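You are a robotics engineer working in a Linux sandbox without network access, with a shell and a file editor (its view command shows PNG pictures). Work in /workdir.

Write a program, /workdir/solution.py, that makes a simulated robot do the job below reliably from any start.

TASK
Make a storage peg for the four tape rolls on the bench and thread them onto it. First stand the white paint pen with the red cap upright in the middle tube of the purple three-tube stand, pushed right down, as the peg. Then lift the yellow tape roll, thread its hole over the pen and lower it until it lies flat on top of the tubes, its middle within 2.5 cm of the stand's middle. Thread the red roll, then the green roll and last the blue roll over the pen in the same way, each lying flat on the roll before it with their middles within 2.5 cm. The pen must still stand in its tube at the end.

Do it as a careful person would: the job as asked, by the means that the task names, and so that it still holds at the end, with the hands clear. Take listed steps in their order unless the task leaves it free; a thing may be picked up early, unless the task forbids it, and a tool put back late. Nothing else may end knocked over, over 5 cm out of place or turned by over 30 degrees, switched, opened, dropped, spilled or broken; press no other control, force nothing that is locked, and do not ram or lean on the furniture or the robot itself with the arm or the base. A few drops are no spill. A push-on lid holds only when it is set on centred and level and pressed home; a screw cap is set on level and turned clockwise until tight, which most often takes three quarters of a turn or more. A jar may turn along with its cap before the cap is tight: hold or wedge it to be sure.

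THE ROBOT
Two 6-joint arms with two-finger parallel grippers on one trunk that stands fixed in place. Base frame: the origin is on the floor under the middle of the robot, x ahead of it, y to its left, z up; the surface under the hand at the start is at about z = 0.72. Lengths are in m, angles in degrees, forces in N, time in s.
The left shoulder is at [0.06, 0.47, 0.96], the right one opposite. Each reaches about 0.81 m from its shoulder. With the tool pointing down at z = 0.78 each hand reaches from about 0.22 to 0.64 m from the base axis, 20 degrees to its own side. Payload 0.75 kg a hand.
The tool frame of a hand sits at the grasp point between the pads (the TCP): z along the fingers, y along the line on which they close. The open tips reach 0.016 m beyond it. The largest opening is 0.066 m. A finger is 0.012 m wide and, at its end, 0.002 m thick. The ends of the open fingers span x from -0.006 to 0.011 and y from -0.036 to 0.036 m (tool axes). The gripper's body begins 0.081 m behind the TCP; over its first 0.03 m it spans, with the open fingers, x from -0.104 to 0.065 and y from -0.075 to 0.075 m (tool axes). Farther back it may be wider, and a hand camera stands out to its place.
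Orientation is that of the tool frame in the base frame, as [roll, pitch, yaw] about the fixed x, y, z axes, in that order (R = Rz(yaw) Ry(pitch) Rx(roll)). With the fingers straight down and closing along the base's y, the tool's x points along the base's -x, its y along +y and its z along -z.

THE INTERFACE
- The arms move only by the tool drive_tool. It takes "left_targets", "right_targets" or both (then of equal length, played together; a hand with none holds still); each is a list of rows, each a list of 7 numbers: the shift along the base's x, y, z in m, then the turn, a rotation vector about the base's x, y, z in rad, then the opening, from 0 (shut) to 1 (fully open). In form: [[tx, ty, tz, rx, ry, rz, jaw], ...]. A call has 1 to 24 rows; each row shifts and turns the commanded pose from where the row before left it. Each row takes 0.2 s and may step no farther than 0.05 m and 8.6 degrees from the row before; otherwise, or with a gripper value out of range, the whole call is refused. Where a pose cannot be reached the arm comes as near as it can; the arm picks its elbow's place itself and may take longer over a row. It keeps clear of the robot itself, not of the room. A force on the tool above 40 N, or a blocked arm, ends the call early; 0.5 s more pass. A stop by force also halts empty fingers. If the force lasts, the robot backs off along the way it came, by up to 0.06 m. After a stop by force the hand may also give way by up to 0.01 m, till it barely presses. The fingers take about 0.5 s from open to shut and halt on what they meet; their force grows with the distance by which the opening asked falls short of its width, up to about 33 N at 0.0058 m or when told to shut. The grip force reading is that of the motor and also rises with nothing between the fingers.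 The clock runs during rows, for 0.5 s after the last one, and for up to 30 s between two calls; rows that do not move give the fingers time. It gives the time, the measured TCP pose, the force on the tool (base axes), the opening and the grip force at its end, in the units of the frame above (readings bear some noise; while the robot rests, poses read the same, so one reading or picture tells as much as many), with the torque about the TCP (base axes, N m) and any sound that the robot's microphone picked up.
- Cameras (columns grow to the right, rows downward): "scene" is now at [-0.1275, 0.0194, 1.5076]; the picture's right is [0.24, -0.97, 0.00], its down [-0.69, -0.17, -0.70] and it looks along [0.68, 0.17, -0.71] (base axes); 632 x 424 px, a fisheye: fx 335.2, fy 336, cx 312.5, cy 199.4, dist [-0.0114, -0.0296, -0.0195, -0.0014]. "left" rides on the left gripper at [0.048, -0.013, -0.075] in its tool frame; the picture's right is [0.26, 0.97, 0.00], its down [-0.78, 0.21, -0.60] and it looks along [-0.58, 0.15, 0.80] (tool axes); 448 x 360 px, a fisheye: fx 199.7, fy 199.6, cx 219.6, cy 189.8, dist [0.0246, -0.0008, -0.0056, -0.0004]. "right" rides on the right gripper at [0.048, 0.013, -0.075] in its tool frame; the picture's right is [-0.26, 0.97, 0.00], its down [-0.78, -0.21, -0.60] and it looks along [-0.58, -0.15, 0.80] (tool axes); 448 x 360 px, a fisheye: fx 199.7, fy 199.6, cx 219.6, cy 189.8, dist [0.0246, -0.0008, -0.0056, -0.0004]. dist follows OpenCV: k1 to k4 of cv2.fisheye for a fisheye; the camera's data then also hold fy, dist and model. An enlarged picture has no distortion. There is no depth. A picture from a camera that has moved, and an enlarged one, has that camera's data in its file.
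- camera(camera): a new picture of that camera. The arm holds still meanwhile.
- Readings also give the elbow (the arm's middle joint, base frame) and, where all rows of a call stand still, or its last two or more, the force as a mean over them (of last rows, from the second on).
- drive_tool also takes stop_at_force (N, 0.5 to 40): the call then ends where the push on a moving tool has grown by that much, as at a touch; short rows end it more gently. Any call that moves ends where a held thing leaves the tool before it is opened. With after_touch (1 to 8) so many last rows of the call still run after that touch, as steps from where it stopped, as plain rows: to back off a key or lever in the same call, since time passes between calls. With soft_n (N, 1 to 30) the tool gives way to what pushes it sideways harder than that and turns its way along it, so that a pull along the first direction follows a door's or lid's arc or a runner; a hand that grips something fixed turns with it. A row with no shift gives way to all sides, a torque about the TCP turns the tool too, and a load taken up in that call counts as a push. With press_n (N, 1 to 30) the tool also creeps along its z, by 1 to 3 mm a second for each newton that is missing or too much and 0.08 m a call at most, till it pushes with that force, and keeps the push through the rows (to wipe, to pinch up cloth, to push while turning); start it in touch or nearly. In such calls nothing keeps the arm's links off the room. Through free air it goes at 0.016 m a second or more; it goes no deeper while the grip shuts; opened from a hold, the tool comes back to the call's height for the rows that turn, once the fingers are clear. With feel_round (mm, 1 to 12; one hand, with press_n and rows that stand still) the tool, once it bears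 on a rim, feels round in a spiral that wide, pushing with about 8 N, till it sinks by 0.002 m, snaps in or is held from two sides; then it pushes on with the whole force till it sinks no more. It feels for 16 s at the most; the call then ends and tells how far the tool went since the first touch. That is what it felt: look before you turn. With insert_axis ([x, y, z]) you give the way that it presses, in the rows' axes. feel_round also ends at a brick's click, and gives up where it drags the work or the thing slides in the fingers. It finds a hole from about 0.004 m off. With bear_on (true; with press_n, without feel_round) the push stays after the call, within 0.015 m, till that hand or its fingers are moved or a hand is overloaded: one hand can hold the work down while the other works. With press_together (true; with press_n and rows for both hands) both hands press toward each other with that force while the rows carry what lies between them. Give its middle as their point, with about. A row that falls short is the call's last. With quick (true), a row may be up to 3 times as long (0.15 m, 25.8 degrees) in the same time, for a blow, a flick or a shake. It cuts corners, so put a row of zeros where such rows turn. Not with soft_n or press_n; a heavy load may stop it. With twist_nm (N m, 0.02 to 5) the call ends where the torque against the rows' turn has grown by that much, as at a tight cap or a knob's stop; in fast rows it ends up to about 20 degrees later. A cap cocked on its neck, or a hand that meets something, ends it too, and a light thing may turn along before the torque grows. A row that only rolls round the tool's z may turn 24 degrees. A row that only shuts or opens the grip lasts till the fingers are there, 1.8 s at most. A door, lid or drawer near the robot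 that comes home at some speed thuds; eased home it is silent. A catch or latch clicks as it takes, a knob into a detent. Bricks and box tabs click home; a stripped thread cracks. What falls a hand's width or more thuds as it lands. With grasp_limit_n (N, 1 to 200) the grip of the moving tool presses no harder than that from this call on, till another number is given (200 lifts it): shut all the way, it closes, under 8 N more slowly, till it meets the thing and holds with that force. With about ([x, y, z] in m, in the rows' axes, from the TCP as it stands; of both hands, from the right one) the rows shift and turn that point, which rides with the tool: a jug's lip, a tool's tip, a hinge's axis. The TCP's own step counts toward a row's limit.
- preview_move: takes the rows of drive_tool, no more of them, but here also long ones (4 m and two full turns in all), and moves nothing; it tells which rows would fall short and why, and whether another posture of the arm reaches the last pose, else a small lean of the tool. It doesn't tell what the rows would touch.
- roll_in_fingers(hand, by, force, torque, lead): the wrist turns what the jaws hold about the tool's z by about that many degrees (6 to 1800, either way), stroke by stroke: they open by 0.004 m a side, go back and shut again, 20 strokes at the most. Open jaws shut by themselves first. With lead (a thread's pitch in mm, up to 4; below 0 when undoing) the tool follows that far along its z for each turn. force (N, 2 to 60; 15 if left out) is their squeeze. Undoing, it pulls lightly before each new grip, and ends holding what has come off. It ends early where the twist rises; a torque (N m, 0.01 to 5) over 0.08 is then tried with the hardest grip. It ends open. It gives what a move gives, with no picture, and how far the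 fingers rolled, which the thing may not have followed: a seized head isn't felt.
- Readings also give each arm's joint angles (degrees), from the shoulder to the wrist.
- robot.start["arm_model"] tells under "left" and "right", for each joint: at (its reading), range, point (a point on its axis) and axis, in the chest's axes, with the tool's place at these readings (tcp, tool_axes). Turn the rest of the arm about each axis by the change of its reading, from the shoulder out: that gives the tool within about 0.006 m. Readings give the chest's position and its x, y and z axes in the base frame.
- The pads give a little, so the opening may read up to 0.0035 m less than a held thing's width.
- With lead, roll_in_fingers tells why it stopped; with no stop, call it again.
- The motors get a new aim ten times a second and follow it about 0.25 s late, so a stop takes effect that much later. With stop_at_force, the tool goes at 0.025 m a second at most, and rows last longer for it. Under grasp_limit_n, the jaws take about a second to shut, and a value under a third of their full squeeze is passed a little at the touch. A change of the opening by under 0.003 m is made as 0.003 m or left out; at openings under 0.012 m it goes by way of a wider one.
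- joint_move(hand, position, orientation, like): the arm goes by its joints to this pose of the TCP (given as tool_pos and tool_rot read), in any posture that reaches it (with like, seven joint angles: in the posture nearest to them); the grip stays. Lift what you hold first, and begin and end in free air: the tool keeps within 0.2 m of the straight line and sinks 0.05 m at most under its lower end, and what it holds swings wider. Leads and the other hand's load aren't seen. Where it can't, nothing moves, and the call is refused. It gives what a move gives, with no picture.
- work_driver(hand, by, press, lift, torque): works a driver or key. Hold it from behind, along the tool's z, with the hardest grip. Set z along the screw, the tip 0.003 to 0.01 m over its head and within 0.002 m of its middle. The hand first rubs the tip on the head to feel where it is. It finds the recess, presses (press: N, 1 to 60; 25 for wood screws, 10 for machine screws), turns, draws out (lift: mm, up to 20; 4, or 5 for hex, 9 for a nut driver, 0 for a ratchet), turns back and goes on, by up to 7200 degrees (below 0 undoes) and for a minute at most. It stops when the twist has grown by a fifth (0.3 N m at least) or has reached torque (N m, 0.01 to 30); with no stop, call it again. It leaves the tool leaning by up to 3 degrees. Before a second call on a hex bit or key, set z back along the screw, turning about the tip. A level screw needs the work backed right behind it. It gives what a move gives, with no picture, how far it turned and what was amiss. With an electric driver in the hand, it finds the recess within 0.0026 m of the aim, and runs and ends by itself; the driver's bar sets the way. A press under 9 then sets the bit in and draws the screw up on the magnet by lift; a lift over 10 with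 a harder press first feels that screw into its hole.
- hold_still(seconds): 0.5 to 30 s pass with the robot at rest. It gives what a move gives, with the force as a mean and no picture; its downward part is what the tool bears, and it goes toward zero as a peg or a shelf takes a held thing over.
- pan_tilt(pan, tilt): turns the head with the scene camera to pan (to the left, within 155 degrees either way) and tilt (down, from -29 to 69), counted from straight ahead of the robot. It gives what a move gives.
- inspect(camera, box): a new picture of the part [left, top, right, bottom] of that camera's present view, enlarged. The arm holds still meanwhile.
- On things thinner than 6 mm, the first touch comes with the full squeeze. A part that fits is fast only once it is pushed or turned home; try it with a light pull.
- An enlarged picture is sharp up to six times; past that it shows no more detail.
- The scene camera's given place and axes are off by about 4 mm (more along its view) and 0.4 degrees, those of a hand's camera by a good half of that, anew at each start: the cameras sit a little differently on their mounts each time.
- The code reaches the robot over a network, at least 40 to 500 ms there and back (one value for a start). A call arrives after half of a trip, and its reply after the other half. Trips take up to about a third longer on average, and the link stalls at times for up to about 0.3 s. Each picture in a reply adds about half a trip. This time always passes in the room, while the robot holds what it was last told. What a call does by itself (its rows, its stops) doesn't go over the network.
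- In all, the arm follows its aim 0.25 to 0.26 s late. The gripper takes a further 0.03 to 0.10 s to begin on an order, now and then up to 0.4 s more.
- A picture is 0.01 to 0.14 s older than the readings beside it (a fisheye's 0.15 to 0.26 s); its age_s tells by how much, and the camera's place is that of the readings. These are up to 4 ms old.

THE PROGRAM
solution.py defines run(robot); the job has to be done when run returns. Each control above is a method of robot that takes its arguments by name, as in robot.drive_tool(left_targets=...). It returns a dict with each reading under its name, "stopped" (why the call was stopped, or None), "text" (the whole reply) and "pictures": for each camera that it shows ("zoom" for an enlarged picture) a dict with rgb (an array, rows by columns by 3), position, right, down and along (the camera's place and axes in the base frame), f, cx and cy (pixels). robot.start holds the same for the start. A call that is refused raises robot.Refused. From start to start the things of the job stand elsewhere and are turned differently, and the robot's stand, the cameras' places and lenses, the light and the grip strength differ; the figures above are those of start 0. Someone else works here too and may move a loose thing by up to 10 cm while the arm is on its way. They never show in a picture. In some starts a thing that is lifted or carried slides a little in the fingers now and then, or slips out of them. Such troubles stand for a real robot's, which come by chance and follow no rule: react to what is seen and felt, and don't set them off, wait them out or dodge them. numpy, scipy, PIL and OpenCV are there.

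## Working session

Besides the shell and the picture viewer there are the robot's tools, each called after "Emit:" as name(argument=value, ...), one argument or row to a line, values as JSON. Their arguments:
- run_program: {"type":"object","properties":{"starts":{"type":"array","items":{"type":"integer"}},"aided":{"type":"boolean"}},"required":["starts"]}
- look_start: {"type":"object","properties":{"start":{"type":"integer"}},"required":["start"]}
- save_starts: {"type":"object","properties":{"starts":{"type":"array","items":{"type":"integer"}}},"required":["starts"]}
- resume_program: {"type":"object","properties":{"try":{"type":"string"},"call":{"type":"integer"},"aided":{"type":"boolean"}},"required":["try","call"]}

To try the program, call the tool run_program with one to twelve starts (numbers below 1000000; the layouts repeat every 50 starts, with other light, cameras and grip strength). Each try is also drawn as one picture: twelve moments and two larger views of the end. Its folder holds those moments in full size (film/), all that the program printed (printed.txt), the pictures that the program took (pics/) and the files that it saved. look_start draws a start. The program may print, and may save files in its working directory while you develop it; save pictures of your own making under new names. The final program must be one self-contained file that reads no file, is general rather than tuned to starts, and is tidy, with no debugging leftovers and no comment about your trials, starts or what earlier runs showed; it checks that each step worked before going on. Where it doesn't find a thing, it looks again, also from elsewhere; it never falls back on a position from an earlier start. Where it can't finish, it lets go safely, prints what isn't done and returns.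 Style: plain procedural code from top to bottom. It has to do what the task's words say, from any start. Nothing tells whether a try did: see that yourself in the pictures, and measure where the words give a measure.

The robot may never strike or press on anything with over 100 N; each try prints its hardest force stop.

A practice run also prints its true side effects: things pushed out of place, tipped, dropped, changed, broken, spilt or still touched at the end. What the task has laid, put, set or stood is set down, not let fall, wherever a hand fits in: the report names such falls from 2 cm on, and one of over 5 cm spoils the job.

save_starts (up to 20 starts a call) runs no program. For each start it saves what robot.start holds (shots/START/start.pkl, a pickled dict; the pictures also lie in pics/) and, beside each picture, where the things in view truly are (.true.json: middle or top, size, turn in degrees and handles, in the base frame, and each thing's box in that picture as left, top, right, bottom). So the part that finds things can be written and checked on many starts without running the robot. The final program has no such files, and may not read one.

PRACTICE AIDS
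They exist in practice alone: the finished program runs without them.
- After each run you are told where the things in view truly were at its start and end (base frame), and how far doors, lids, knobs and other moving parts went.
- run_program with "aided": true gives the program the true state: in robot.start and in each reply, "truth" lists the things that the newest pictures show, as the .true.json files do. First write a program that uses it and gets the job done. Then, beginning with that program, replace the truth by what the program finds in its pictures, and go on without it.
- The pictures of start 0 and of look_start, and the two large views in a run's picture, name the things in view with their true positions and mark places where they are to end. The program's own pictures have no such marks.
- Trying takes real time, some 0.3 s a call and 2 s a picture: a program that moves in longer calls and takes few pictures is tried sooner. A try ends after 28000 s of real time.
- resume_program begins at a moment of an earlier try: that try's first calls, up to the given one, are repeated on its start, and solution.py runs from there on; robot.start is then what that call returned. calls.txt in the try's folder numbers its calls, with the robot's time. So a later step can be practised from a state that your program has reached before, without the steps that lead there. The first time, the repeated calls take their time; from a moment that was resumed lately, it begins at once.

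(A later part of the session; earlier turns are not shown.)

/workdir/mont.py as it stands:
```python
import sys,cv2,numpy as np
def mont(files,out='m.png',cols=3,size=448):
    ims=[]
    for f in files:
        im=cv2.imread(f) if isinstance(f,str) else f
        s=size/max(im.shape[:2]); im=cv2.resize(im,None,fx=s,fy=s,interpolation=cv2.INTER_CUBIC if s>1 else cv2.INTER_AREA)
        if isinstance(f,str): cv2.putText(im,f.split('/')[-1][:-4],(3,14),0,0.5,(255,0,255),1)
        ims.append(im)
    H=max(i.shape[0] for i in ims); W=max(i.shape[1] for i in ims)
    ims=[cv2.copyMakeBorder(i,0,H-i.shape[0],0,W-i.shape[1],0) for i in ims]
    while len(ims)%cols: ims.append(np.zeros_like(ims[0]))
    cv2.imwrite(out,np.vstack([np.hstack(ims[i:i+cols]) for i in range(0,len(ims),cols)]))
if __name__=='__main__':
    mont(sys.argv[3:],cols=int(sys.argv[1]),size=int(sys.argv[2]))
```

```bash
cd /workdir && grep -v "^\.\.\." runs/013_start23/printed.txt
```

```text
right 0.38 -0.42 guard5 start z755.7 xy[ 380.9 -421.1] F[-6.0, -2.5, 7.8]
    pre z751.7 xy[ 380.9 -419.6] F[-6.8, 2.0, 10.1]
    end z746.3 xy[ 382.7 -419.6] F[-5.7, 0.0, 10.5] None
right 0.38 -0.42 guard8 start z752.2 xy[ 377.  -419.9] F[-3.2, -0.4, -11.2]
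    pre z754.0 xy[ 382.  -419.6] F[-5.2, 2.7, 3.0]
    end z755.1 xy[ 384.1 -420.3] F[-0.3, -1.5, -0.9] stopped in row 4 (right hand): the force on the tool changed by as much as was asked; the commanded pose now l
right 0.38 -0.42 steps start z756.5 xy[ 381.2 -419.5] F[-7.1, -0.4, 8.3]
     753.5 z754.8 xy[ 381.1 -419.2] F[-6.5, -1.7, 10.4] True
     750.5 z752.2 xy[ 381.5 -418.9] F[-6.4, 0.6, 9.2] True
     747.5 z748.3 xy[ 380.7 -417.8] F[-5.0, 2.6, 12.1] True
     744.5 z748.3 xy[ 381.  -417.9] F[-4.2, 1.0, 11.7] True
     741.5 z746.4 xy[ 382. -418.] F[-6.2, 2.5, 10.3] True
     738.5 z744.8 xy[ 381.5 -418.2] F[-3.7, 0.2, 11.7] True
right 0.5 -0.42 guard5 start z756.0 xy[ 500. -420.] F[-10.6, 0.6, 7.6]
    pre z752.2 xy[ 500.1 -420.1] F[-8.6, 0.3, 6.6]
    end z733.6 xy[ 499.3 -420.1] F[-1.3, -1.0, 1.2] stopped in row 18 (right hand): the force on the tool changed by as much as was asked; the commanded pose now 
right 0.5 -0.42 guard8 start z757.3 xy[ 500.6 -421.3] F[-8.4, -0.1, 7.0]
    pre z750.5 xy[ 500.2 -421. ] F[-10.6, 0.4, 8.7]
    end z733.8 xy[ 501.8 -421. ] F[-2.6, 1.0, 1.3] stopped in row 19 (right hand): the force on the tool changed by as much as was asked; the commanded pose now 
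right 0.5 -0.42 steps start z755.0 xy[ 499.9 -418.8] F[-10.6, 2.1, 6.4]
     752.0 z751.7 xy[ 500.  -418.6] F[-10.3, 1.1, 7.7] True
     749.0 z749.2 xy[ 500.2 -418.4] F[-10.9, 1.0, 8.0] True
     746.0 z746.2 xy[ 500.4 -418.5] F[-8.6, 0.4, 7.6] True
     743.0 z743.8 xy[ 499.6 -418.3] F[-10.4, 1.6, 7.8] True
     740.0 z741.4 xy[ 499.7 -418.3] F[-9.8, 0.9, 9.0] True
     737.0 z738.0 xy[ 500.  -418.5] F[-10.4, 1.4, 9.4] True
     734.0 z734.9 xy[ 500.4 -418.7] F[-9.6, 0.8, 9.1] True
     731.0 z733.4 xy[ 500.7 -418.8] F[-13.0, 0.9, 11.3] True
     728.0 z733.2 xy[ 501.2 -419.1] F[-17.4, 1.1, 19.1] True
right 0.36 -0.25 guard5 start z756.4 xy[ 361.1 -250.8] F[-8.0, -2.1, 8.7]
    pre z751.2 xy[ 360.9 -251.1] F[-6.5, -2.1, 8.4]
    end z733.0 xy[ 360.1 -251.9] F[-2.0, -1.0, -2.4] stopped in row 18 (right hand): the force on the tool changed by as much as was asked; the commanded pose now 
right 0.36 -0.25 guard8 start z755.7 xy[ 360.8 -249.9] F[-5.0, -0.6, 6.9]
    pre z751.6 xy[ 360.6 -251.1] F[-5.2, 0.5, 8.0]
    end z733.0 xy[ 359.  -251.7] F[-2.9, -1.5, -2.5] stopped in row 18 (right hand): the force on the tool changed by as much as was asked; the commanded pose now 
right 0.36 -0.25 steps start z756.3 xy[ 360.2 -251. ] F[-8.6, -1.2, 7.8]
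     753.3 z752.8 xy[ 360.2 -251.7] F[-7.3, -1.4, 9.0] True
     750.3 z749.7 xy[ 360.5 -251.7] F[-6.8, -1.9, 9.3] True
     747.3 z745.7 xy[ 361.3 -251.5] F[-6.5, -2.5, 9.8] True
     744.3 z742.7 xy[ 360.8 -251.7] F[-7.0, -1.0, 8.7] True
     741.3 z740.8 xy[ 361.6 -251.6] F[-7.1, -3.0, 10.2] True
     738.3 z737.4 xy[ 361.1 -251.8] F[-4.3, -2.9, 8.7] True
     735.3 z733.2 xy[ 360.  -252.3] F[-6.9, -2.8, 10.2] True
     732.3 z733.3 xy[ 361.2 -251.7] F[-7.5, -7.0, 17.3] True
     729.3 z733.1 xy[ 361.8 -251.6] F[-8.8, -9.7, 24.2] True
     726.3 z733.0 xy[ 362.  -251.6] F[-12.8, -14.2, 31.4] True
left 0.42 0.45 guard5 start z753.9 xy[419.2 449.5] F[9.7, 3.4, -9.8]
    pre z754.7 xy[422.9 451.1] F[-8.7, -3.3, 8.6]
    end z743.6 xy[423.9 451.3] F[-1.6, 0.5, 1.3] stopped in row 12 (left hand): the force on the tool changed by as much as was asked; the commanded pose now l
left 0.42 0.45 guard8 start z755.2 xy[421.1 450.9] F[-7.2, -1.7, 7.7]
    pre z750.4 xy[420.8 450.8] F[-8.9, -2.5, 8.3]
    end z743.7 xy[420.7 451.1] F[-2.2, -1.5, 1.0] stopped in row 9 (left hand): the force on the tool changed by as much as was asked; the commanded pose now li
left 0.42 0.45 steps start z753.1 xy[417.1 448.6] F[-3.4, 0.3, -8.3]
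     750.1 z754.5 xy[420.6 449. ] F[-7.7, -2.1, 3.7] True
     747.1 z753.4 xy[421.5 449.3] F[-9.3, -2.0, 7.8] True
left 0.38 0.13 guard5 start z755.4 xy[380.8 129.5] F[-6.4, 6.8, 8.7]
    pre z750.7 xy[381.  129.2] F[-4.9, 6.3, 8.1]
    end z742.1 xy[379.8 129. ] F[-3.5, 3.5, -0.6] stopped in row 11 (left hand): the force on the tool changed by as much as was asked; the commanded pose now l
left 0.38 0.13 guard8 start z754.1 xy[378.7 130.5] F[-1.9, 1.1, -1.8]
    pre z749.0 xy[378.1 131.1] F[-6.9, 7.7, 8.8]
    end z742.1 xy[378.  131.9] F[-4.1, 2.3, -1.1] stopped in row 9 (left hand): the force on the tool changed by as much as was asked; the commanded pose now li
left 0.38 0.13 steps start z754.5 xy[379.2 129.9] F[-5.2, 6.6, 8.6]
     751.5 z752.4 xy[379.  128.7] F[-7.3, 7.4, 8.4] True
     748.5 z749.1 xy[378.1 129. ] F[-5.4, 7.9, 8.4] True
     745.5 z746.3 xy[378.2 128.7] F[-5.8, 8.2, 9.4] True
     742.5 z743.8 xy[378.4 128.3] F[-6.4, 6.6, 9.3] True
     739.5 z742.1 xy[378.7 127.7] F[-4.1, 5.3, 10.0] True
     736.5 z742.3 xy[379.4 126.8] F[-8.8, 8.5, 16.9] True
```

```bash
cd /workdir && wc -l core.py dbg.py && cat core.py
```

```text
  861 core.py
   90 dbg.py
  951 total
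"""Stand the paint pen in the stand's middle tube and thread the four tape rolls onto it.

Poses are 4 x 4 matrices in the base frame. Things are measured by fitting their outlines to
enlarged pictures. A hand is steered onto a thing by its own camera; what it holds is steered
to its place by the other hand's camera and the scene camera, both lined up on the stand.
"""
import cv2
import numpy as np
from numpy.linalg import inv, norm
from scipy.spatial.transform import Rotation

BENCH = 0.72
UP = np.array([0.0, 0.0, 1.0])
SIDE = {"left": -1, "right": 1}
OTHER = {"left": "right", "right": "left"}
FULL_OPENING, NARROW_OPENING = 0.066, 0.034
CARRY_HEIGHT = 0.92
# The front and the top of the robot's own deck.
DECK_FRONT, DECK_TOP = 0.186, 0.835
# Cross-sections of the gripper: z in the tool frame, and its extent toward +x, -x and each y.
GRIPPER_SECTIONS = [(0.016, 0.008, 0.006, 0.021), (-0.025, 0.011, 0.008, 0.024),
                    (-0.045, 0.016, 0.015, 0.031), (-0.068, 0.057, 0.018, 0.035),
                    (-0.082, 0.057, 0.025, 0.07), (-0.1, 0.05, 0.1, 0.07),
                    (-0.12, 0.04, 0.106, 0.06), (-0.14, 0.035, 0.1, 0.05), (-0.17, 0.035, 0.04, 0.04)]
GRIPPER = np.array([[(front if np.cos(a) > 0 else back) * np.cos(a), side * np.sin(a), z]
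                    for z, front, back, side in GRIPPER_SECTIONS for a in np.arange(12) * np.pi / 6])

# Rolls in their order: outer radius, outer radius of the card core, height. Origin in the middle.
ROLLS = {"yellow": (0.045, 0.035, 0.02), "red": (0.045, 0.035, 0.02),
         "green": (0.045, 0.035, 0.02), "blue": (0.048, 0.0375, 0.012)}
# The stand has its origin under its middle and its tubes along y.
TUBE_TOP, TUBE_FLOOR, TUBE_PITCH = 0.048, 0.008, 0.05
# The pen has its origin at its foot and z toward the cap.
PEN_LENGTH, PEN_RADIUS, PEN_GRIP = 0.1355, 0.0081, 0.07
# Lowest hue, highest hue and lowest saturation of each colour.
COLOURS = {"yellow": (41, 70, 0.4), "red": (-18, 14, 0.4), "green": (85, 155, 0.25),
           "blue": (205, 243, 0.35), "purple": (246, 295, 0.33)}

reading = {}  # the newest readings of the robot
way = {}      # for each hand, the way in which each joint turned last
jaw = {}      # for each hand, the opening asked last
views = {}    # for each camera, a whole picture; a hand camera's pose is that in its tool frame
known = {}    # for each thing, the pose at which it was seen last
placed = []   # the things that are in their places on the stand


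# ---------------------------------------------------------------- poses

def frame(position=(0, 0, 0), axes=np.eye(3)):
    pose = np.eye(4)
    pose[:3, :3], pose[:3, 3] = axes, position
    return pose


def turn(vector):
    return Rotation.from_rotvec(vector).as_matrix()


def yawed(degrees):
    return turn(np.radians(degrees) * UP)


def unit(vector):
    return vector / max(norm(vector), 1e-12)


def carry(pose, points):
    return np.asarray(points) @ pose[:3, :3].T + pose[:3, 3]


def between(a, b):
    """The shift and the turn, both in base axes, that lead from pose a to pose b."""
    return np.r_[b[:3, 3] - a[:3, 3], Rotation.from_matrix(b[:3, :3] @ a[:3, :3].T).as_rotvec()]


def moved(pose, step):
    return frame(pose[:3, 3] + step[:3], turn(step[3:]) @ pose[:3, :3])


def raised(pose, height):
    return frame(height * UP) @ pose


def tilt_of(pose):
    return np.degrees(np.arccos(np.clip(pose[2, 2], -1, 1)))


def upright(pose):
    """The pose's axes after the smallest turn that brings its z upward."""
    return turn(unit(np.cross(pose[:3, 2], UP)) * np.radians(tilt_of(pose))) @ pose[:3, :3]


def pointing(heading, lean):
    """Tool axes with the fingers leaning from straight down toward a heading, camera below."""
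    return yawed(heading) @ turn([0, np.radians(180 - lean), 0])


# ---------------------------------------------------------------- arms

def shoulder(hand):
    return np.array([0.06, -0.47 * SIDE[hand], 0.96])


def joints(hand, pose):
    """The six joint angles for a tool pose (as for a right arm) and the arm's stretch."""
    wrist = carry(pose, [0, 0, -0.2]) - shoulder(hand)
    upper, fore, kink, stretch = np.hypot(0.0595, 0.3), 0.3, np.arctan2(0.0595, 0.3), norm(wrist)
    at_shoulder, at_elbow = np.arccos(np.clip(
        [(upper**2 + stretch**2 - fore**2) / (2 * upper * stretch),
         (upper**2 + fore**2 - stretch**2) / (2 * upper * fore)], -1, 1))
    base = np.arctan2(wrist[1], wrist[0])
    lift = np.arctan2(norm(wrist[:2]), wrist[2]) - at_shoulder - kink
    elbow = np.pi - at_elbow + kink
    rest = Rotation.from_euler("ZY", [base, lift + elbow]).as_matrix().T @ pose[:3, :3]
    wrist_angles = [np.arctan2(rest[1, 2], rest[0, 2]), np.arccos(np.clip(rest[2, 2], -1, 1)),
                    np.arctan2(rest[2, 1], -rest[2, 0])]
    return np.degrees([base, lift, elbow, *wrist_angles]), stretch


def pose_at(hand, angles):
    upper = Rotation.from_euler("ZY", angles[:2], degrees=True)
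    fore = upper * Rotation.from_euler("Y", angles[2], degrees=True)
    tool = fore * Rotation.from_euler("ZYZ", angles[3:], degrees=True)
    reach = upper.apply([0.0595, 0, 0.3]) + fore.apply(0.3 * UP) + tool.apply(0.2 * UP)
    return frame(shoulder(hand) + reach, tool.as_matrix())


def strain(hand, pose):
    """How awkward a tool pose is; from 100 on the arm cannot take it."""
    angles, stretch = joints(hand, pose)
    wrist = carry(pose, [0, 0, -0.2])
    nearness = np.array([(stretch - 0.52) / 0.078, (0.3 - stretch) / 0.12, (40 - angles[4]) / 26,
                         (angles[4] - 90) / 30, (abs(angles[3]) - 80) / 80,
                         (abs(angles[5]) - 130) / 36, (angles[1] - 55) / 12,
                         (0.2 - norm(wrist[:2])) / 0.1])
    effort = (stretch / 0.6) ** 2 + (angles[3] / 150) ** 2
    return effort + np.sum(np.maximum(nearness, 0) ** 2) + 100 * np.any(nearness > 1)


def tool_pose(hand):
    axes = Rotation.from_euler("xyz", reading[hand + "_tool_rot"], degrees=True).as_matrix()
    return frame(reading[hand + "_tool_pos"], axes)


def aim_for(hand, pose):
    """The command that holds the tool at a pose: friction makes each joint trail its aim."""
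    angles, stretch = joints(hand, pose)
    return pose_at(hand, angles + way[hand] * [0.1, 3.7 * stretch**2, 0.4, 0.2, 0.2, 0.1])


def drive(robot, hand, rows):
    """Play rows of shifts and turns; False if the robot stopped early."""
    for first in range(0, len(rows), 24):
        targets = [[*map(float, row), jaw[hand]] for row in rows[first:first + 24]]
        try:
            reading.update(robot.drive_tool(**{hand + "_targets": targets}))
        except robot.Refused:
            return False
        if reading["stopped"]:
            return False
    return True


def follow(robot, hand, path):
    """Lead the tool from where it is through a list of poses."""
    angles, aim, rows = joints(hand, tool_pose(hand))[0], aim_for(hand, tool_pose(hand)), []
    for pose in path:
        before, angles = angles, joints(hand, pose)[0]
        way[hand] = np.where(abs(angles - before) > 0.06, np.sign(angles - before), way[hand])
        step, aim = between(aim, aim_for(hand, pose)), aim_for(hand, pose)
        parts = 1 + int(max(norm(step[:3]) / 0.049, norm(step[3:]) / 0.148))
        rows += [step / parts] * parts
    return drive(robot, hand, rows)


def line(start, goal, pace):
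    step = between(start, goal)
    count = 1 + int(max(norm(step[:3]) / pace, norm(step[3:]) / 0.1))
    return [moved(start, step * (i + 1) / count) for i in range(count)]


def arc(hand, start, goal, pace):
    """A path on which the joints turn evenly while the tool's height changes evenly too."""
    a, b = joints(hand, start)[0], joints(hand, goal)[0]
    count = 1 + int(max(norm(between(start, goal)[:3]) / pace, max(abs(b - a)) / (200 * pace)))
    shares = np.arange(1, count + 1) / count
    path = [pose_at(hand, a + share * (b - a)) for share in shares]
    heights = start[2, 3] + shares * (goal[2, 3] - start[2, 3])
    return [raised(pose, height - pose[2, 3]) for pose, height in zip(path, heights)]


def move(robot, hand, goal, pace=0.02):
    return follow(robot, hand, line(tool_pose(hand), goal, pace))


def settle(robot, hand, goal, pace=0.008, across=0.0015, down=0.002):
    """Move in a line, and correct until the readings are within the given distances."""
    for _ in range(4):
        if not move(robot, hand, goal, pace):
            return False
        miss = between(tool_pose(hand), goal)
        if norm(miss[:2]) < across and abs(miss[2]) < down:
            break
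    return True


def set_opening(robot, hand, width):
    jaw[hand] = float(min(width / FULL_OPENING, 1))
    return drive(robot, hand, [np.zeros(6)] * 2)


def holding(hand):
    return jaw[hand] == 0 and 0.005 < reading[hand + "_gripper_width"] < 0.024


def at_height(pose, height):
    return raised(pose, max(height - pose[2, 3], 0))


def travel(robot, hand, goal, pace=0.04, height=CARRY_HEIGHT):
    """Go straight up, and then across to above a goal, clear of the things on the bench."""
    start = at_height(tool_pose(hand), height)
    rise = line(tool_pose(hand), start, pace / 2) if tool_pose(hand)[2, 3] < height - 0.01 else []
    return follow(robot, hand, rise + arc(hand, start, at_height(goal, height), pace))


def park(robot, hand):
    """Take a hand up and to its own side, out of the way and out of the scene camera's view."""
    goal = frame([0.33, -0.48 * SIDE[hand], 0.98], pointing(15 * SIDE[hand], 10))
    if norm(between(tool_pose(hand), goal)[:3]) > 0.05:
        travel(robot, hand, goal)


# ---------------------------------------------------------------- pictures

def picture(data):
    axes = np.c_[data["right"], data["down"], data["along"]]
    return {"rgb": np.asarray(data["rgb"], np.float32), "dist": data.get("dist"),
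            "pose": frame(data["position"], Rotation.from_matrix(axes).as_matrix()),
            "f": np.array([data["f"], data.get("fy", data["f"])]),
            "centre": np.array([data["cx"], data["cy"]])}


def project(pic, points):
    local = carry(inv(pic["pose"]), np.atleast_2d(points))
    if pic["dist"] is None:
        return pic["centre"] + pic["f"] * local[:, :2] / np.maximum(local[:, 2:], 0.01)
    radius = norm(local[:, :2], axis=1, keepdims=True) + 1e-12
    angle = np.arctan2(radius, local[:, 2:])
    bent = angle * np.polyval([*pic["dist"][::-1], 1], angle**2)
    return pic["centre"] + pic["f"] * local[:, :2] * bent / radius


def whole_view(robot, camera):
    pic = picture(robot.camera(camera=camera)["pictures"][camera])
    mount = pic["pose"] if camera == "scene" else inv(tool_pose(camera)) @ pic["pose"]
    views[camera] = {**pic, "pose": mount}
    return pic


def close_view(robot, camera, things, margin=14):
    """An enlarged picture of some things, given by name and pose; None if they are out of view."""
    view = dict(views[camera])
    if camera != "scene":
        view["pose"] = tool_pose(camera) @ view["pose"]
    points = np.vstack([carry(pose, outline) for name, pose in things.items()
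                        for _, _, outline in outlines(name, pose, view)])
    pixels, size = project(view, points), view["rgb"].shape[1::-1]
    low, high = np.clip([pixels.min(0) - margin, pixels.max(0) + margin], 0, size).astype(int)
    if min(high - low) < 24:
        return None
    try:
        reply = robot.inspect(camera=camera, box=[*low.tolist(), *high.tolist()])
    except robot.Refused:
        return None
    return picture(reply["pictures"]["zoom"])


def top_view(pic):
    """A whole picture, redrawn as if its camera looked straight down on the bench."""
    eye, scale = pic["pose"][:3, 3], 400
    rows, columns = np.mgrid[:280, :640]
    points = np.c_[0.8 - rows.ravel() / scale, 0.8 - columns.ravel() / scale,
                   np.full(rows.size, BENCH)]
    pixels = project(pic, points).reshape(280, 640, 2).astype(np.float32)
    return {"rgb": cv2.remap(pic["rgb"], pixels, None, cv2.INTER_LINEAR), "dist": None,
            "pose": frame(eye, [[0, -1, 0], [-1, 0, 0], [0, 0, -1]]),
            "f": np.full(2, scale * (eye[2] - BENCH)), "centre": scale * (0.8 - eye[1::-1])}


def colour_mask(pic, colour):
    if colour not in pic:
        hue, saturation, value = cv2.split(cv2.cvtColor(
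            cv2.GaussianBlur(pic["rgb"] / 255, (0, 0), 0.7), cv2.COLOR_RGB2HSV))
        low, high, least = COLOURS[colour]
        pic[colour] = np.float32(((hue - low) % 360 < high - low) & (saturation > least)
                                 & (saturation * value > 0.06))
    return pic[colour]


# ---------------------------------------------------------------- outlines of the things

def circle(radius, z, y=0):
    angles = np.linspace(0, 2 * np.pi, 40, endpoint=False)
    return np.c_[radius * np.cos(angles), y + radius * np.sin(angles), np.full(40, z)]


def cylinder(eye, radius, low, high, y=0, faces=(True, True)):
    """The outline of a cylinder along z as seen from eye, with or without its two end faces."""
    half = np.arccos(min(1, radius / np.hypot(eye[0], eye[1] - y)))
    near, far = np.linspace(-half, half, 24), np.linspace(-half, half - 2 * np.pi, 24)
    lower = far if faces[0] and eye[2] < low else near
    upper = far if faces[1] and eye[2] > high else near
    angles = np.r_[lower, upper[::-1]] + np.arctan2(eye[1] - y, eye[0])
    return np.c_[radius * np.cos(angles), y + radius * np.sin(angles), np.repeat([low, high], 24)]


def plate(eye):
    """The outline of the stand's foot, a slab with rounded edges, as seen from eye."""
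    ball = np.vstack([circle(np.cos(a), np.sin(a))[::4] for a in np.linspace(-1.5, 1.5, 7)])
    points = np.vstack([[x, y, z] + 0.0023 * ball for x in (-0.0324, 0.0324)
                        for y in (-0.0724, 0.0724) for z in (0.0023, 0.0053)])
    shadow = (points - eye)[:, :2] / (points - eye)[:, 2:]
    return points[cv2.convexHull(np.float32(1000 * shadow), returnPoints=False)[:, 0]]


def outlines(name, pose, pic):
    """A thing's outlines in its own frame: colour (None: any edge), whether a hole, points."""
    eye = carry(inv(pose), pic["pose"][:3, 3])
    if name == "stand":
        places = (-TUBE_PITCH, 0, TUBE_PITCH)
        return ([("purple", False, plate(eye))]
                + [("purple", False, cylinder(eye, 0.0154, TUBE_FLOOR, TUBE_TOP, y)) for y in places]
                + [(None, True, circle(0.011, TUBE_TOP, y)) for y in places])
    if name in ("pen", "cap"):
        cap = ("red", False, cylinder(eye, 0.0086, 0.096, PEN_LENGTH, faces=(False, True)))
        band = ("red", False, cylinder(eye, PEN_RADIUS, 0.0775, 0.086, faces=(False, False)))
        barrel = (None, False, cylinder(eye, PEN_RADIUS, 0, 0.0775, faces=(True, False)))
        return [cap] if name == "cap" else [cap, band, barrel]
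    radius, core, height = ROLLS[name]
    return [(name, False, cylinder(eye, radius, -height / 2, height / 2)),
            (name, True, circle(core, np.sign(eye[2]) * height / 2))]
< truncated lines 347-521 >
... travel(robot, hand, frame([x, -y * SIDE[hand], 0.93], pointing(20 * SIDE[hand], lean)))
            found = search(robot, name, hand)
            park(robot, hand)
            if found:
                return True
    return search(robot, name, "scene")


def stand_views(robot, hand, things):
    """Pictures of the stand and some things by the scene camera and a hand's camera.

    The stand's pose is taken anew from the first, and the hand camera's pose from the stand.
    """
    scene = close_view(robot, "scene", {"stand": known["stand"], **things})
    stand = locate("stand", known["stand"], [scene], 0.3, tilt=0.003)
    if stand is not None:
        known["stand"] = stand
    elif not search(robot, "stand", "scene"):
        return []
    side = close_view(robot, hand, {"stand": known["stand"], **things})
    stand = locate("stand", known["stand"], [side], 0.25)
    if stand is None:
        return [scene]
    return [scene, {**side, "pose": known["stand"] @ inv(stand) @ side["pose"]}]


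# ---------------------------------------------------------------- grips and places

def grip_on(name, lean, side):
    """The tool's pose in the frame of a thing that it holds.

    Side tells on which side a roll is held by its wall, or which way round the pen is held.
    """
    if name == "pen":
        axes = turn([0, np.pi / 2, 0]) @ pointing(0, lean) @ yawed(90 - 90 * side)
        tip = np.array([0.0005 - PEN_RADIUS, 0, PEN_GRIP])
        return frame(tip - axes @ [0.006 * side * np.sign(lean), 0, 0.016], axes)
    radius, core, height = ROLLS[name]
    axes = pointing(0, lean)
    tip = np.array([0.2 * height * np.tan(np.radians(lean)), side * (radius + core - 0.005) / 2,
                    0.002 - height / 2])
    return frame(tip - axes @ [0.006 * np.sign(lean), 0, 0.016], axes)


def seat(name):
    """Where a thing's origin is to end."""
    if name == "pen":
        return carry(known["stand"], TUBE_FLOOR * UP)
    heights = [size[2] for size in ROLLS.values()][:list(ROLLS).index(name) + 1]
    return carry(known["stand"], (TUBE_TOP + sum(heights) - heights[-1] / 2) * UP)


def over_stand(name):
    """Where a thing's origin waits, clear of the stand and the pen, before it is lowered."""
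    height = TUBE_TOP + 0.035 if name == "pen" else TUBE_FLOOR + PEN_LENGTH + 0.04
    return carry(known["stand"], height * UP)


def lie_of(name, pose, heading):
    """A lying thing's frame for a grip: a roll's x to the heading, the pen's x upward."""
    side = unit(np.cross(pose[:3, 2], UP if name == "pen" else yawed(heading)[:, 0]))
    return frame(pose[:3, 3], np.c_[np.cross(side, pose[:3, 2]), side, pose[:3, 2]])


def hover(grasp, back, height):
    return raised(grasp @ frame(-back * UP), height)


def posts(name, pose):
    """A thing as a few upright posts: the middle of each one's top, and their radius."""
    if name == "stand":
        return carry(pose, [[0, y, TUBE_TOP] for y in (-0.045, 0, 0.045)]), 0.04
    if name == "pen":
        return carry(pose, np.outer(np.linspace(0.01, 0.13, 6), UP)) + PEN_RADIUS * UP, 0.013
    return carry(pose, [ROLLS[name][2] / 2 * UP]), ROLLS[name][0]


def gap_to(points, names):
    """The least distance of some points from the named things."""
    gaps = [1.0]
    for tops, radius in (posts(name, known[name]) for name in names):
        apart = points[:, None] - tops
        gaps.append(np.maximum(norm(apart[..., :2], axis=2) - radius, apart[..., 2]).min())
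    return min(gaps)


def trouble(hand, pose, names):
    """How awkward a tool pose is and how close to the deck and the named things; 100 is too much."""
    points = carry(pose, GRIPPER)
    deck = np.maximum(points[:, 0] - DECK_FRONT, points[:, 2] - DECK_TOP).min() - 0.008
    gap = min(deck, gap_to(points, names))
    beyond = np.max((points[:, 0] - pose[0, 3])[points[:, 2] < BENCH + 0.1], initial=0)
    return (strain(hand, pose) + (max(0.02 - gap, 0) / 0.012) ** 2 + 15 * (gap < 0)
            + 100 * (deck < 0) + (max(beyond - 0.04, 0) / 0.03) ** 2)


def on_stand(name, pose):
    """Whether a thing is in the middle tube or round the pen, however well it sits."""
    return norm((pose[:3, 3] - seat(name))[:2]) < 0.03 and pose[2, 3] > seat(name)[2] - 0.006


def best_pick(name, pose, hand, grip):
    """The trouble of taking a lying thing by a grip, and the heading at which it is least."""
    beneath = ("stand", *placed) if on_stand(name, pose) else ()
    others = [other for other in known if other not in (name, *beneath)]
    options = []
    for heading in [0] if name == "pen" else SIDE[hand] * np.arange(-40, 111, 10):
        grasp = lie_of(name, pose, heading) @ grip
        options.append((trouble(hand, grasp, others) + trouble(hand, hover(grasp, 0.03, 0.04), others)
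                        + strain(hand, at_height(grasp, CARRY_HEIGHT))
                        + abs(heading - 50 * SIDE[hand]) / 100, heading))
    return min(options)


def best_put(name, hand, grip):
    """The trouble of bringing a held thing to its seat, and its axes with which it is least."""
    others = [other for other in known if other not in ("stand", name, *placed)]
    facing = np.degrees(np.arctan2(grip[1, 2], grip[0, 2]))
    options = []
    for heading in np.arange(20, 111, 5):
        axes = yawed(SIDE[hand] * heading - facing)
        options.append((trouble(hand, frame(seat(name), axes) @ grip, others)
                        + strain(hand, frame(over_stand(name), axes) @ grip)
                        + ((heading - 65) / 50) ** 2, axes))
    return min(options, key=lambda option: option[0])


def ways_to_seat(name):
    """Each hand and grip that can bring a thing to its seat: trouble, hand, grip, its axes there."""
    ways = []
    for hand in SIDE:
        for lean in (30, 35, 40) if name == "pen" else (40, 45, 50):
            for side in (1, -1) if name == "pen" else (-SIDE[hand],):
                grip = grip_on(name, lean, side)
                cost, axes = best_put(name, hand, grip)
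                if cost < 100:
                    ways.append((cost + abs(lean - 40) / 10, hand, grip, axes))
    return ways


def plan(name, pose, ways):
    """The best way to take a thing from a pose to its seat: trouble, hand, grip, heading, axes."""
    options = [(np.inf, None, None, None, None)]
    for cost, hand, grip, axes in ways:
        more, heading = best_pick(name, pose, hand, grip)
        options.append((cost + more, hand, grip, heading, axes))
    return min(options, key=lambda option: option[0])


def plan_shift(name, ways, limit):
    """A way to lay a thing where it can be taken well: hand, grip, heading and its new pose.

    None if all the ways are more trouble than the limit.
    """
    others = [other for other in known if other != name]
    front = min(known[other][0, 3] for other in others)
    spots = [lying(name, heading, x, y) for x in np.arange(front + 0.01, known["stand"][0, 3], 0.025)
             for y in np.arange(-0.3, 0.31, 0.03)
             for heading in (range(-90, 91, 30) if name == "pen" else [0])]
    start = posts(name, known[name])[0].mean(0)
    options = []
    for spot in spots:
        points, radius = posts(name, spot)
        gap = gap_to(points * [1, 1, 0], others) - radius
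        if gap > 0.012 and points[:, 0].max() < known["stand"][0, 3] + 0.02:
            options.append((10 * norm(points.mean(0) - start) + (max(0.04 - gap, 0) / 0.015) ** 2, spot))
    picks = [(*best_pick(name, known[name], hand, grip), hand, grip) for hand in SIDE
             for grip in (grip_on(name, lean, side) for lean in (-15, 20) for side in (1, -1))]
    best = (limit, None)
    for cost, spot in sorted(options, key=lambda option: option[0]):
        if cost > best[0]:
            break
        cost += plan(name, spot, ways)[0]
        for more, heading, hand, grip in picks:
            if cost + more < best[0]:
                put, turned = best_pick(name, spot, hand, grip)
                if cost + more + put < best[0]:
                    best = (cost + more + put, (hand, grip, heading, lie_of(name, spot, turned)))
    return best[1]


def watch(robot, hand):
    """Bring a hand's camera to where it sees the stand past its open fingers."""
    target = carry(known["stand"], 0.075 * UP)
    options = []
    for heading in SIDE[hand] * np.arange(50, 111, 10):
        axes = pointing(heading, 45)
        eye = target - 0.27 * axes @ unit(np.array([-0.06, -0.02 * SIDE[hand], 1]))
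        goal = frame(eye - axes @ views[hand]["pose"][:3, 3], axes)
        options.append((strain(hand, goal) + ((abs(heading) - 70) / 50) ** 2, goal))
    goal = min(options, key=lambda option: option[0])[1]
    jaw[hand] = 1.0
    if norm(between(tool_pose(hand), goal)[:3]) > 0.03:
        travel(robot, hand, goal)


# ---------------------------------------------------------------- the steps

def let_go(robot, hand, opening):
    """Open the fingers and draw them up and out."""
    set_opening(robot, hand, opening)
    move(robot, hand, hover(tool_pose(hand), 0.015, 0.045), 0.008)


def pick_up(robot, name, hand, grip, heading):
    """Close in on a lying thing by the hand's own camera and grip it."""
    pose = lie_of(name, known.pop(name), heading)
    jaw[hand] = 1.0
    if not travel(robot, hand, hover(pose @ grip, 0.04, 0)):
        return False
    for back, height, margin in ((0.04, 0.05, 45), (0.015, 0.025, 18)):
        if not settle(robot, hand, hover(pose @ grip, back, height), 0.02, 0.005, 0.006):
            return False
        pose = locate(name, pose, [close_view(robot, hand, {name: pose}, margin)], 0.45)
        if pose is None:
            return False
        pose = lie_of(name, pose, heading)
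        if trouble(hand, pose @ grip, ()) >= 100:
            known[name] = pose
            return False
    set_opening(robot, hand, NARROW_OPENING)
    if settle(robot, hand, hover(pose @ grip, 0.01, 0.015)) and settle(robot, hand, pose @ grip):
        set_opening(robot, hand, 0)
    if not holding(hand):
        let_go(robot, hand, NARROW_OPENING)
    return holding(hand)


def lay_down(robot, hand, goal, height):
    """Carry a held thing at a height to a tool pose at which it rests on the bench, and let go."""
    if travel(robot, hand, goal, 0.025, height) and settle(robot, hand, raised(goal, 0.02), 0.015):
        move(robot, hand, raised(goal, -0.005), 0.005)
    let_go(robot, hand, NARROW_OPENING)


def shift_over(robot, name, hand, grip, heading, spot):
    """Lay a thing at another spot on the bench."""
    if pick_up(robot, name, hand, grip, heading):
        goal = spot @ grip
        lay_down(robot, hand, raised(goal, min(tool_pose(hand)[2, 3] - goal[2, 3], 0.012)),
                 CARRY_HEIGHT if placed else BENCH + 0.1)


def next_place(name, place):
    """Where the origin of a held thing may go next on the way from a place down to its seat."""
    goal = seat(name)
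    height, miss = place[2] - goal[2], norm((place - goal)[:2])
    if name == "pen":
        mouth = TUBE_TOP - TUBE_FLOOR
        if height < mouth - 0.005 and miss < 0.008:
            return goal - 0.003 * UP
        if miss < 0.0015 and mouth + 0.001 < height < mouth + 0.012:
            return goal + (mouth - 0.014) * UP
        return goal + (mouth + (0.006 if miss < 0.006 else 0.018)) * UP
    top = carry(known["pen"], PEN_LENGTH * UP)
    if place[2] > top[2] and norm((place - top)[:2]) > 0.007:
        return top + 0.035 * UP
    return goal + (-0.002 if miss < 0.003 and height < 0.015 else 0.008) * UP


def lower(robot, name, hand, grip):
    """Steer a held thing down onto its seat, measuring it before each move."""
    for _ in range(14):
        watch(robot, OTHER[hand])
        guess = tool_pose(hand) @ inv(grip)
        pose = locate(name, guess, stand_views(robot, OTHER[hand], {name: guess}), 0.3, tilt=0.2)
        if pose is None or not holding(hand):
            return False
        grip = inv(pose) @ tool_pose(hand)
        offset = pose[:3, 3] - seat(name)
        if offset[2] < 0.002 and norm(offset[:2]) < 0.005:
            return True
        place = next_place(name, pose[:3, 3])
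        goal = frame(place, upright(pose)) @ grip
        if trouble(hand, goal, ()) >= 100:
            return False
        if not (settle if place[2] > seat(name)[2] else move)(robot, hand, goal, 0.007):
            return False
    return False


def bring(robot, name, hand, grip, axes):
    """Carry a held thing to its seat and let go of it there; failing that, put it back."""
    source, goal = tool_pose(hand), frame(over_stand(name), axes) @ grip
    if travel(robot, hand, goal, 0.025, goal[2, 3]) and lower(robot, name, hand, grip):
        let_go(robot, hand, NARROW_OPENING if name == "pen" else reading[hand + "_gripper_width"] + 0.011)
        return True
    if holding(hand):
        lay_down(robot, hand, source, CARRY_HEIGHT)
    return False


def sits_well(robot, name, hand):
    """Look with a hand's camera and the scene camera whether a thing is in its place."""
    watch(robot, hand)
    pics = stand_views(robot, hand, {name: frame(seat(name)), "cap": frame(seat("pen"))})
    pose = locate(name, frame(seat(name)), pics, 0.45, tilt=0.2)
    if pose is None or not on_stand(name, pose):
        return False
    known[name] = pose
    if name != "pen":
        cap = locate("cap", known["pen"], pics, 0.2, tilt=0.05)
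        if cap is not None and on_stand("pen", cap):
            known["pen"] = cap
    offset = pose[:3, 3] - seat(name)
    return (abs(offset[2]) < 0.004 and norm(offset[:2]) < 0.012
            and tilt_of(pose) < (11 if name == "pen" else 4))


def put_in_place(robot, name):
    """Take a thing to its seat, and try again until it is seen to sit well there."""
    known.pop(name, None)
    for _ in range(8):
        if not (find(robot, "stand") and (name in known or find(robot, name))):
            return False
        ways = ways_to_seat(name)
        cost, hand, grip, heading, axes = plan(name, known[name], ways)
        shift = plan_shift(name, ways, min(cost, 100)) if cost > 15 else None
        done = False
        if shift is not None:
            shift_over(robot, name, *shift)
        elif cost < 100 and pick_up(robot, name, hand, grip, heading):
            set_down = bring(robot, name, hand, grip, axes)
            park(robot, hand)
            done = sits_well(robot, name, OTHER[hand]) and (set_down or name == "pen")
        for hand in SIDE:
            park(robot, hand)
        if done:
            return True
    return False


def run(robot):
    reading.update(robot.start)
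    for hand in SIDE:
        way[hand], jaw[hand] = np.zeros(6), 1.0
        whole_view(robot, hand)
        park(robot, hand)
    reading.update(robot.pan_tilt(pan=3, tilt=54))
    for name in ("pen", *ROLLS):
        if not put_in_place(robot, name):
            print("Not done:", name)
            return
        placed.append(name)
    print("Done.")
```

```bash
cd /workdir && cat dbg.py view.py && ls runs && ls
```

```text
# ======== practice-only logging ========
import pickle as _pk, time as _time
np.set_printoptions(precision=1, suppress=True, linewidth=200)
_LOG=[]; _T={'truth':None,'n':0,'fits':[],'ev':[]}
def _truth(name):
    T=_T['truth'] or []
    if name in('pen','cap'):
        c=[t for t in T if t['name']=='paint pen cap' and abs(t['centre'][1])<0.5]; b=[t for t in T if t['name']=='paint pen' and abs(t['centre'][1])<0.5]
        return [(t['centre'],t['tilt']) for t in b+c]
    if name=='stand': return [t['top'] for t in T if 'well' in t['name']]
    return [(t['centre'],t['tilt']) for t in T if t['name']==('masking tape' if name=='blue' else 'tape roll')]
class _R:
    def __init__(s,r): s._r=r; s.start=r.start; s.Refused=r.Refused
    def __getattr__(s,k):
        f=getattr(s._r,k)
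        def g(**kw):
            _T['n']+=1
            try: r=f(**kw)
            except s.Refused as e:
                print('REFUSED',k,e); _T['ev'].append(f'REFUSED#{_T["n"]}'); raise
            if r.get('truth'): _T['truth']=r['truth']
            if k=='drive_tool':
                h='left' if 'left_targets' in kw else 'right'
                print(f"   #{_T['n']} t{r['time_s']} {h[0]} n{len(kw[h+'_targets'])} p{r[h+'_tool_pos']} q{[round(x) for x in r[h+'_joint angles']]} F{r[h+'_contact_force']} w{r[h+'_gripper_width']}"+(f" STOP {r['stopped']}" if r['stopped'] else ''))
                extra=[l for l in r['text'].split('\n') if not l.startswith(('left_','right_','time_s','chest','head')) and 'joints allow' not in l]
                if extra: print('   TEXT',extra); _T['ev'].append(f'TEXT#{_T["n"]}')
                if r['stopped']: _T['ev'].append(f'STOP#{_T["n"]}')
            return r
        return g
_picture=picture
def picture(data):
    p=_picture(data); p['id']=_T['n']; return p
_SL={}
def _slim(p):
    if p['id'] not in _SL: _SL[p['id']]=cv2.imencode('.png',np.uint8(p['rgb']))[1]
    return {k:(_SL[p['id']] if k=='rgb' else np.copy(v) if k=='pose' else v) for k,v in p.items() if k not in COLOURS}
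def _ps(T): return f"{np.round(T[:3,3]*1000,1)} ax{np.round(T[:3,2]*57.3,1)}"
_fit=fit
def fit(name,guess,pics,**kw):
    r=_fit(name,guess,pics,**kw); _T['fits'].append(r); return r
_locate=locate
def locate(name,guess,pics,least,**kw):
    _T['fits']=[]
    r=_locate(name,guess,pics,least,**kw)
    pics=[p for p in pics if p is not None]
    if not _T['fits']:
        print(' locate',name,'no pictures'); return r
    pose,sup=max(_T['fits'],key=lambda f:f[1])
    _LOG.append(dict(name=name,guess=guess,pose=pose,sup=sup,least=least,pics=[_slim(p) for p in pics],kw=kw,truth=_T['truth'],stand=known.get('stand')))
    ids=[p['id'] for p in pics]; bad='' if r is not None else ' REJECTED'
    if r is None: _T['ev'].append(f'rej-{name}#{ids[0]}')
    if name!='stand' and (kw.get('tilt')==0.2 or name=='cap'):
        st=_truth('stand'); tr=_truth(name); n='pen' if name=='cap' else name
        s=f"MEASURE {ids} {name} sup {sup:.2f}{bad} off {(pose[:3,3]-seat(n))*1000} ax {pose[:2,2]*57.3} dguess {(pose[:3,3]-guess[:3,3])*1000}"
        if st and tr:
            base=np.array(st[0])+[0,0,seat(n)[2]-seat('pen')[2]]
            if n=='pen':
                z=0.0615 if name=='pen' else 0.115; t=tr[0 if name=='pen' else -1]
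                s+=f" TRUE {(np.array(t[0])-base)*1000} tilt {t[1]} ERR {(carry(pose,[0,0,z])-seat(n)-np.array(t[0])+base)*1000}"
            else:
                t=min(tr,key=lambda t:norm(np.array(t[0])-base-(pose[:3,3]-seat(name)))); s+=f" tilt {t[1]} ERR {(pose[:3,3]-seat(n)-np.array(t[0])+base)*1000}"
        print(s)
    else: print(f" {ids} locate {name} sup {sup:.2f}{bad} {_ps(pose)} d{between(guess,pose)*[1000,1000,1000,57.3,57.3,57.3]}")
    return r
def _wrap(n):
    f=globals()[n]
    def g(*a,**k):
        args=[x for x in a if isinstance(x,(str,int,float,np.integer))]
        print(f">{n} {args} call {_T['n']}")
        r=f(*a,**k)
        print(f"<{n} {r if not isinstance(r,(tuple,np.ndarray)) else [x if np.ndim(x)==0 else _ps(x) for x in r]}")
        if r is False or n in('shift_over','lay_down'): _T['ev'].append(f"{n}({args[0] if args else ''})#{_T['n']}")
        return r
    globals()[n]=g
for _n in ('pick_up','lower','put_in_place','find','lay_down','shift_over','plan_shift','sits_well','bring'):
    if _n in globals(): _wrap(_n)
_pick_up=pick_up
def pick_up(robot,name,hand,grip,heading):
    print('GRIP',name,hand,'z',grip[:3,2].round(2).tolist(),'x',grip[:3,0].round(2).tolist(),'heading',heading,'cost',round(best_pick(name,known[name],hand,grip)[0],1))
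    return _pick_up(robot,name,hand,grip,heading)
_run=run
def run(robot):
    t0=_time.time()
    try: _run(_R(robot))
    finally:
        _pk.dump(_LOG,open('log.pkl','wb'))
        print('\n'.join(['.'*300]*6))
        print('EVENTS',placed,_T['ev'],'real',round(_time.time()-t0),'cpu',round(_time.process_time()))
import sys,pickle,glob
from core import *
from mont import mont
def load(run):
    L=pickle.load(open(f'runs/{run}/log.pkl','rb'))
    for l in L:
        for p in l['pics']:
            if p['rgb'].ndim<3: p['rgb']=np.float32(cv2.imdecode(p['rgb'],1))
    return L
def draw(pic,items,label=''):
    im=np.uint8(pic['rgb'][...,::-1]).copy()
    for name,pose,col in items:
        for c,h,o in outlines(name,pose,pic):
            cv2.polylines(im,[np.int32(np.clip(project(pic,carry(pose,o)),-3000,3000)*16)],True,col,1,cv2.LINE_AA,4)
    cv2.putText(im,label,(3,14),0,0.5,(255,0,255),2)
    return im
if __name__=='__main__':
    ims=[]
    for a in sys.argv[1:]:
        run,ids=a.split(':'); ids=ids.split(',')
        for l in load(run):
            if any(str(p['id']) in ids or f"{p['id']}{l['name']}" in ids for p in l['pics']):
                for p in l['pics']: ims.append(draw(p,[(l['name'],l['guess'],(0,255,255)),(l['name'],l['pose'],(0,255,0))],f"{run[4:]} {p['id']} {l['name']} {l['sup']:.2f}"))
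    mont(ims,'m.png',min(4,len(ims)),400)
003_start0
004_start0
005_start1
005_start2
005_start3
005_start4
006_start1
006_start2
006_start3
006_start4
007_start1
008_start2
008_start4
009_start6
010_start6
011_start0
012_start10
012_start11
012_start23
012_start6
013_start23
aik.py
base.py
cal.pkl
col.py
core.py
core_v0.py
core_v1.py
dbg.py
exp1.py
exp2.py
exp3.py
exp4.py
kin.py
lib0.py
m.png
m_pen.png
m_stand.png
mont.py
mov0.py
pics
runs
shots
solution.py
start0
summ.py
t1.py
t2.py
t3.py
t4.py
t5.py
t6.py
t7.py
t8.py
t9.py
view.py
vis0.py
```

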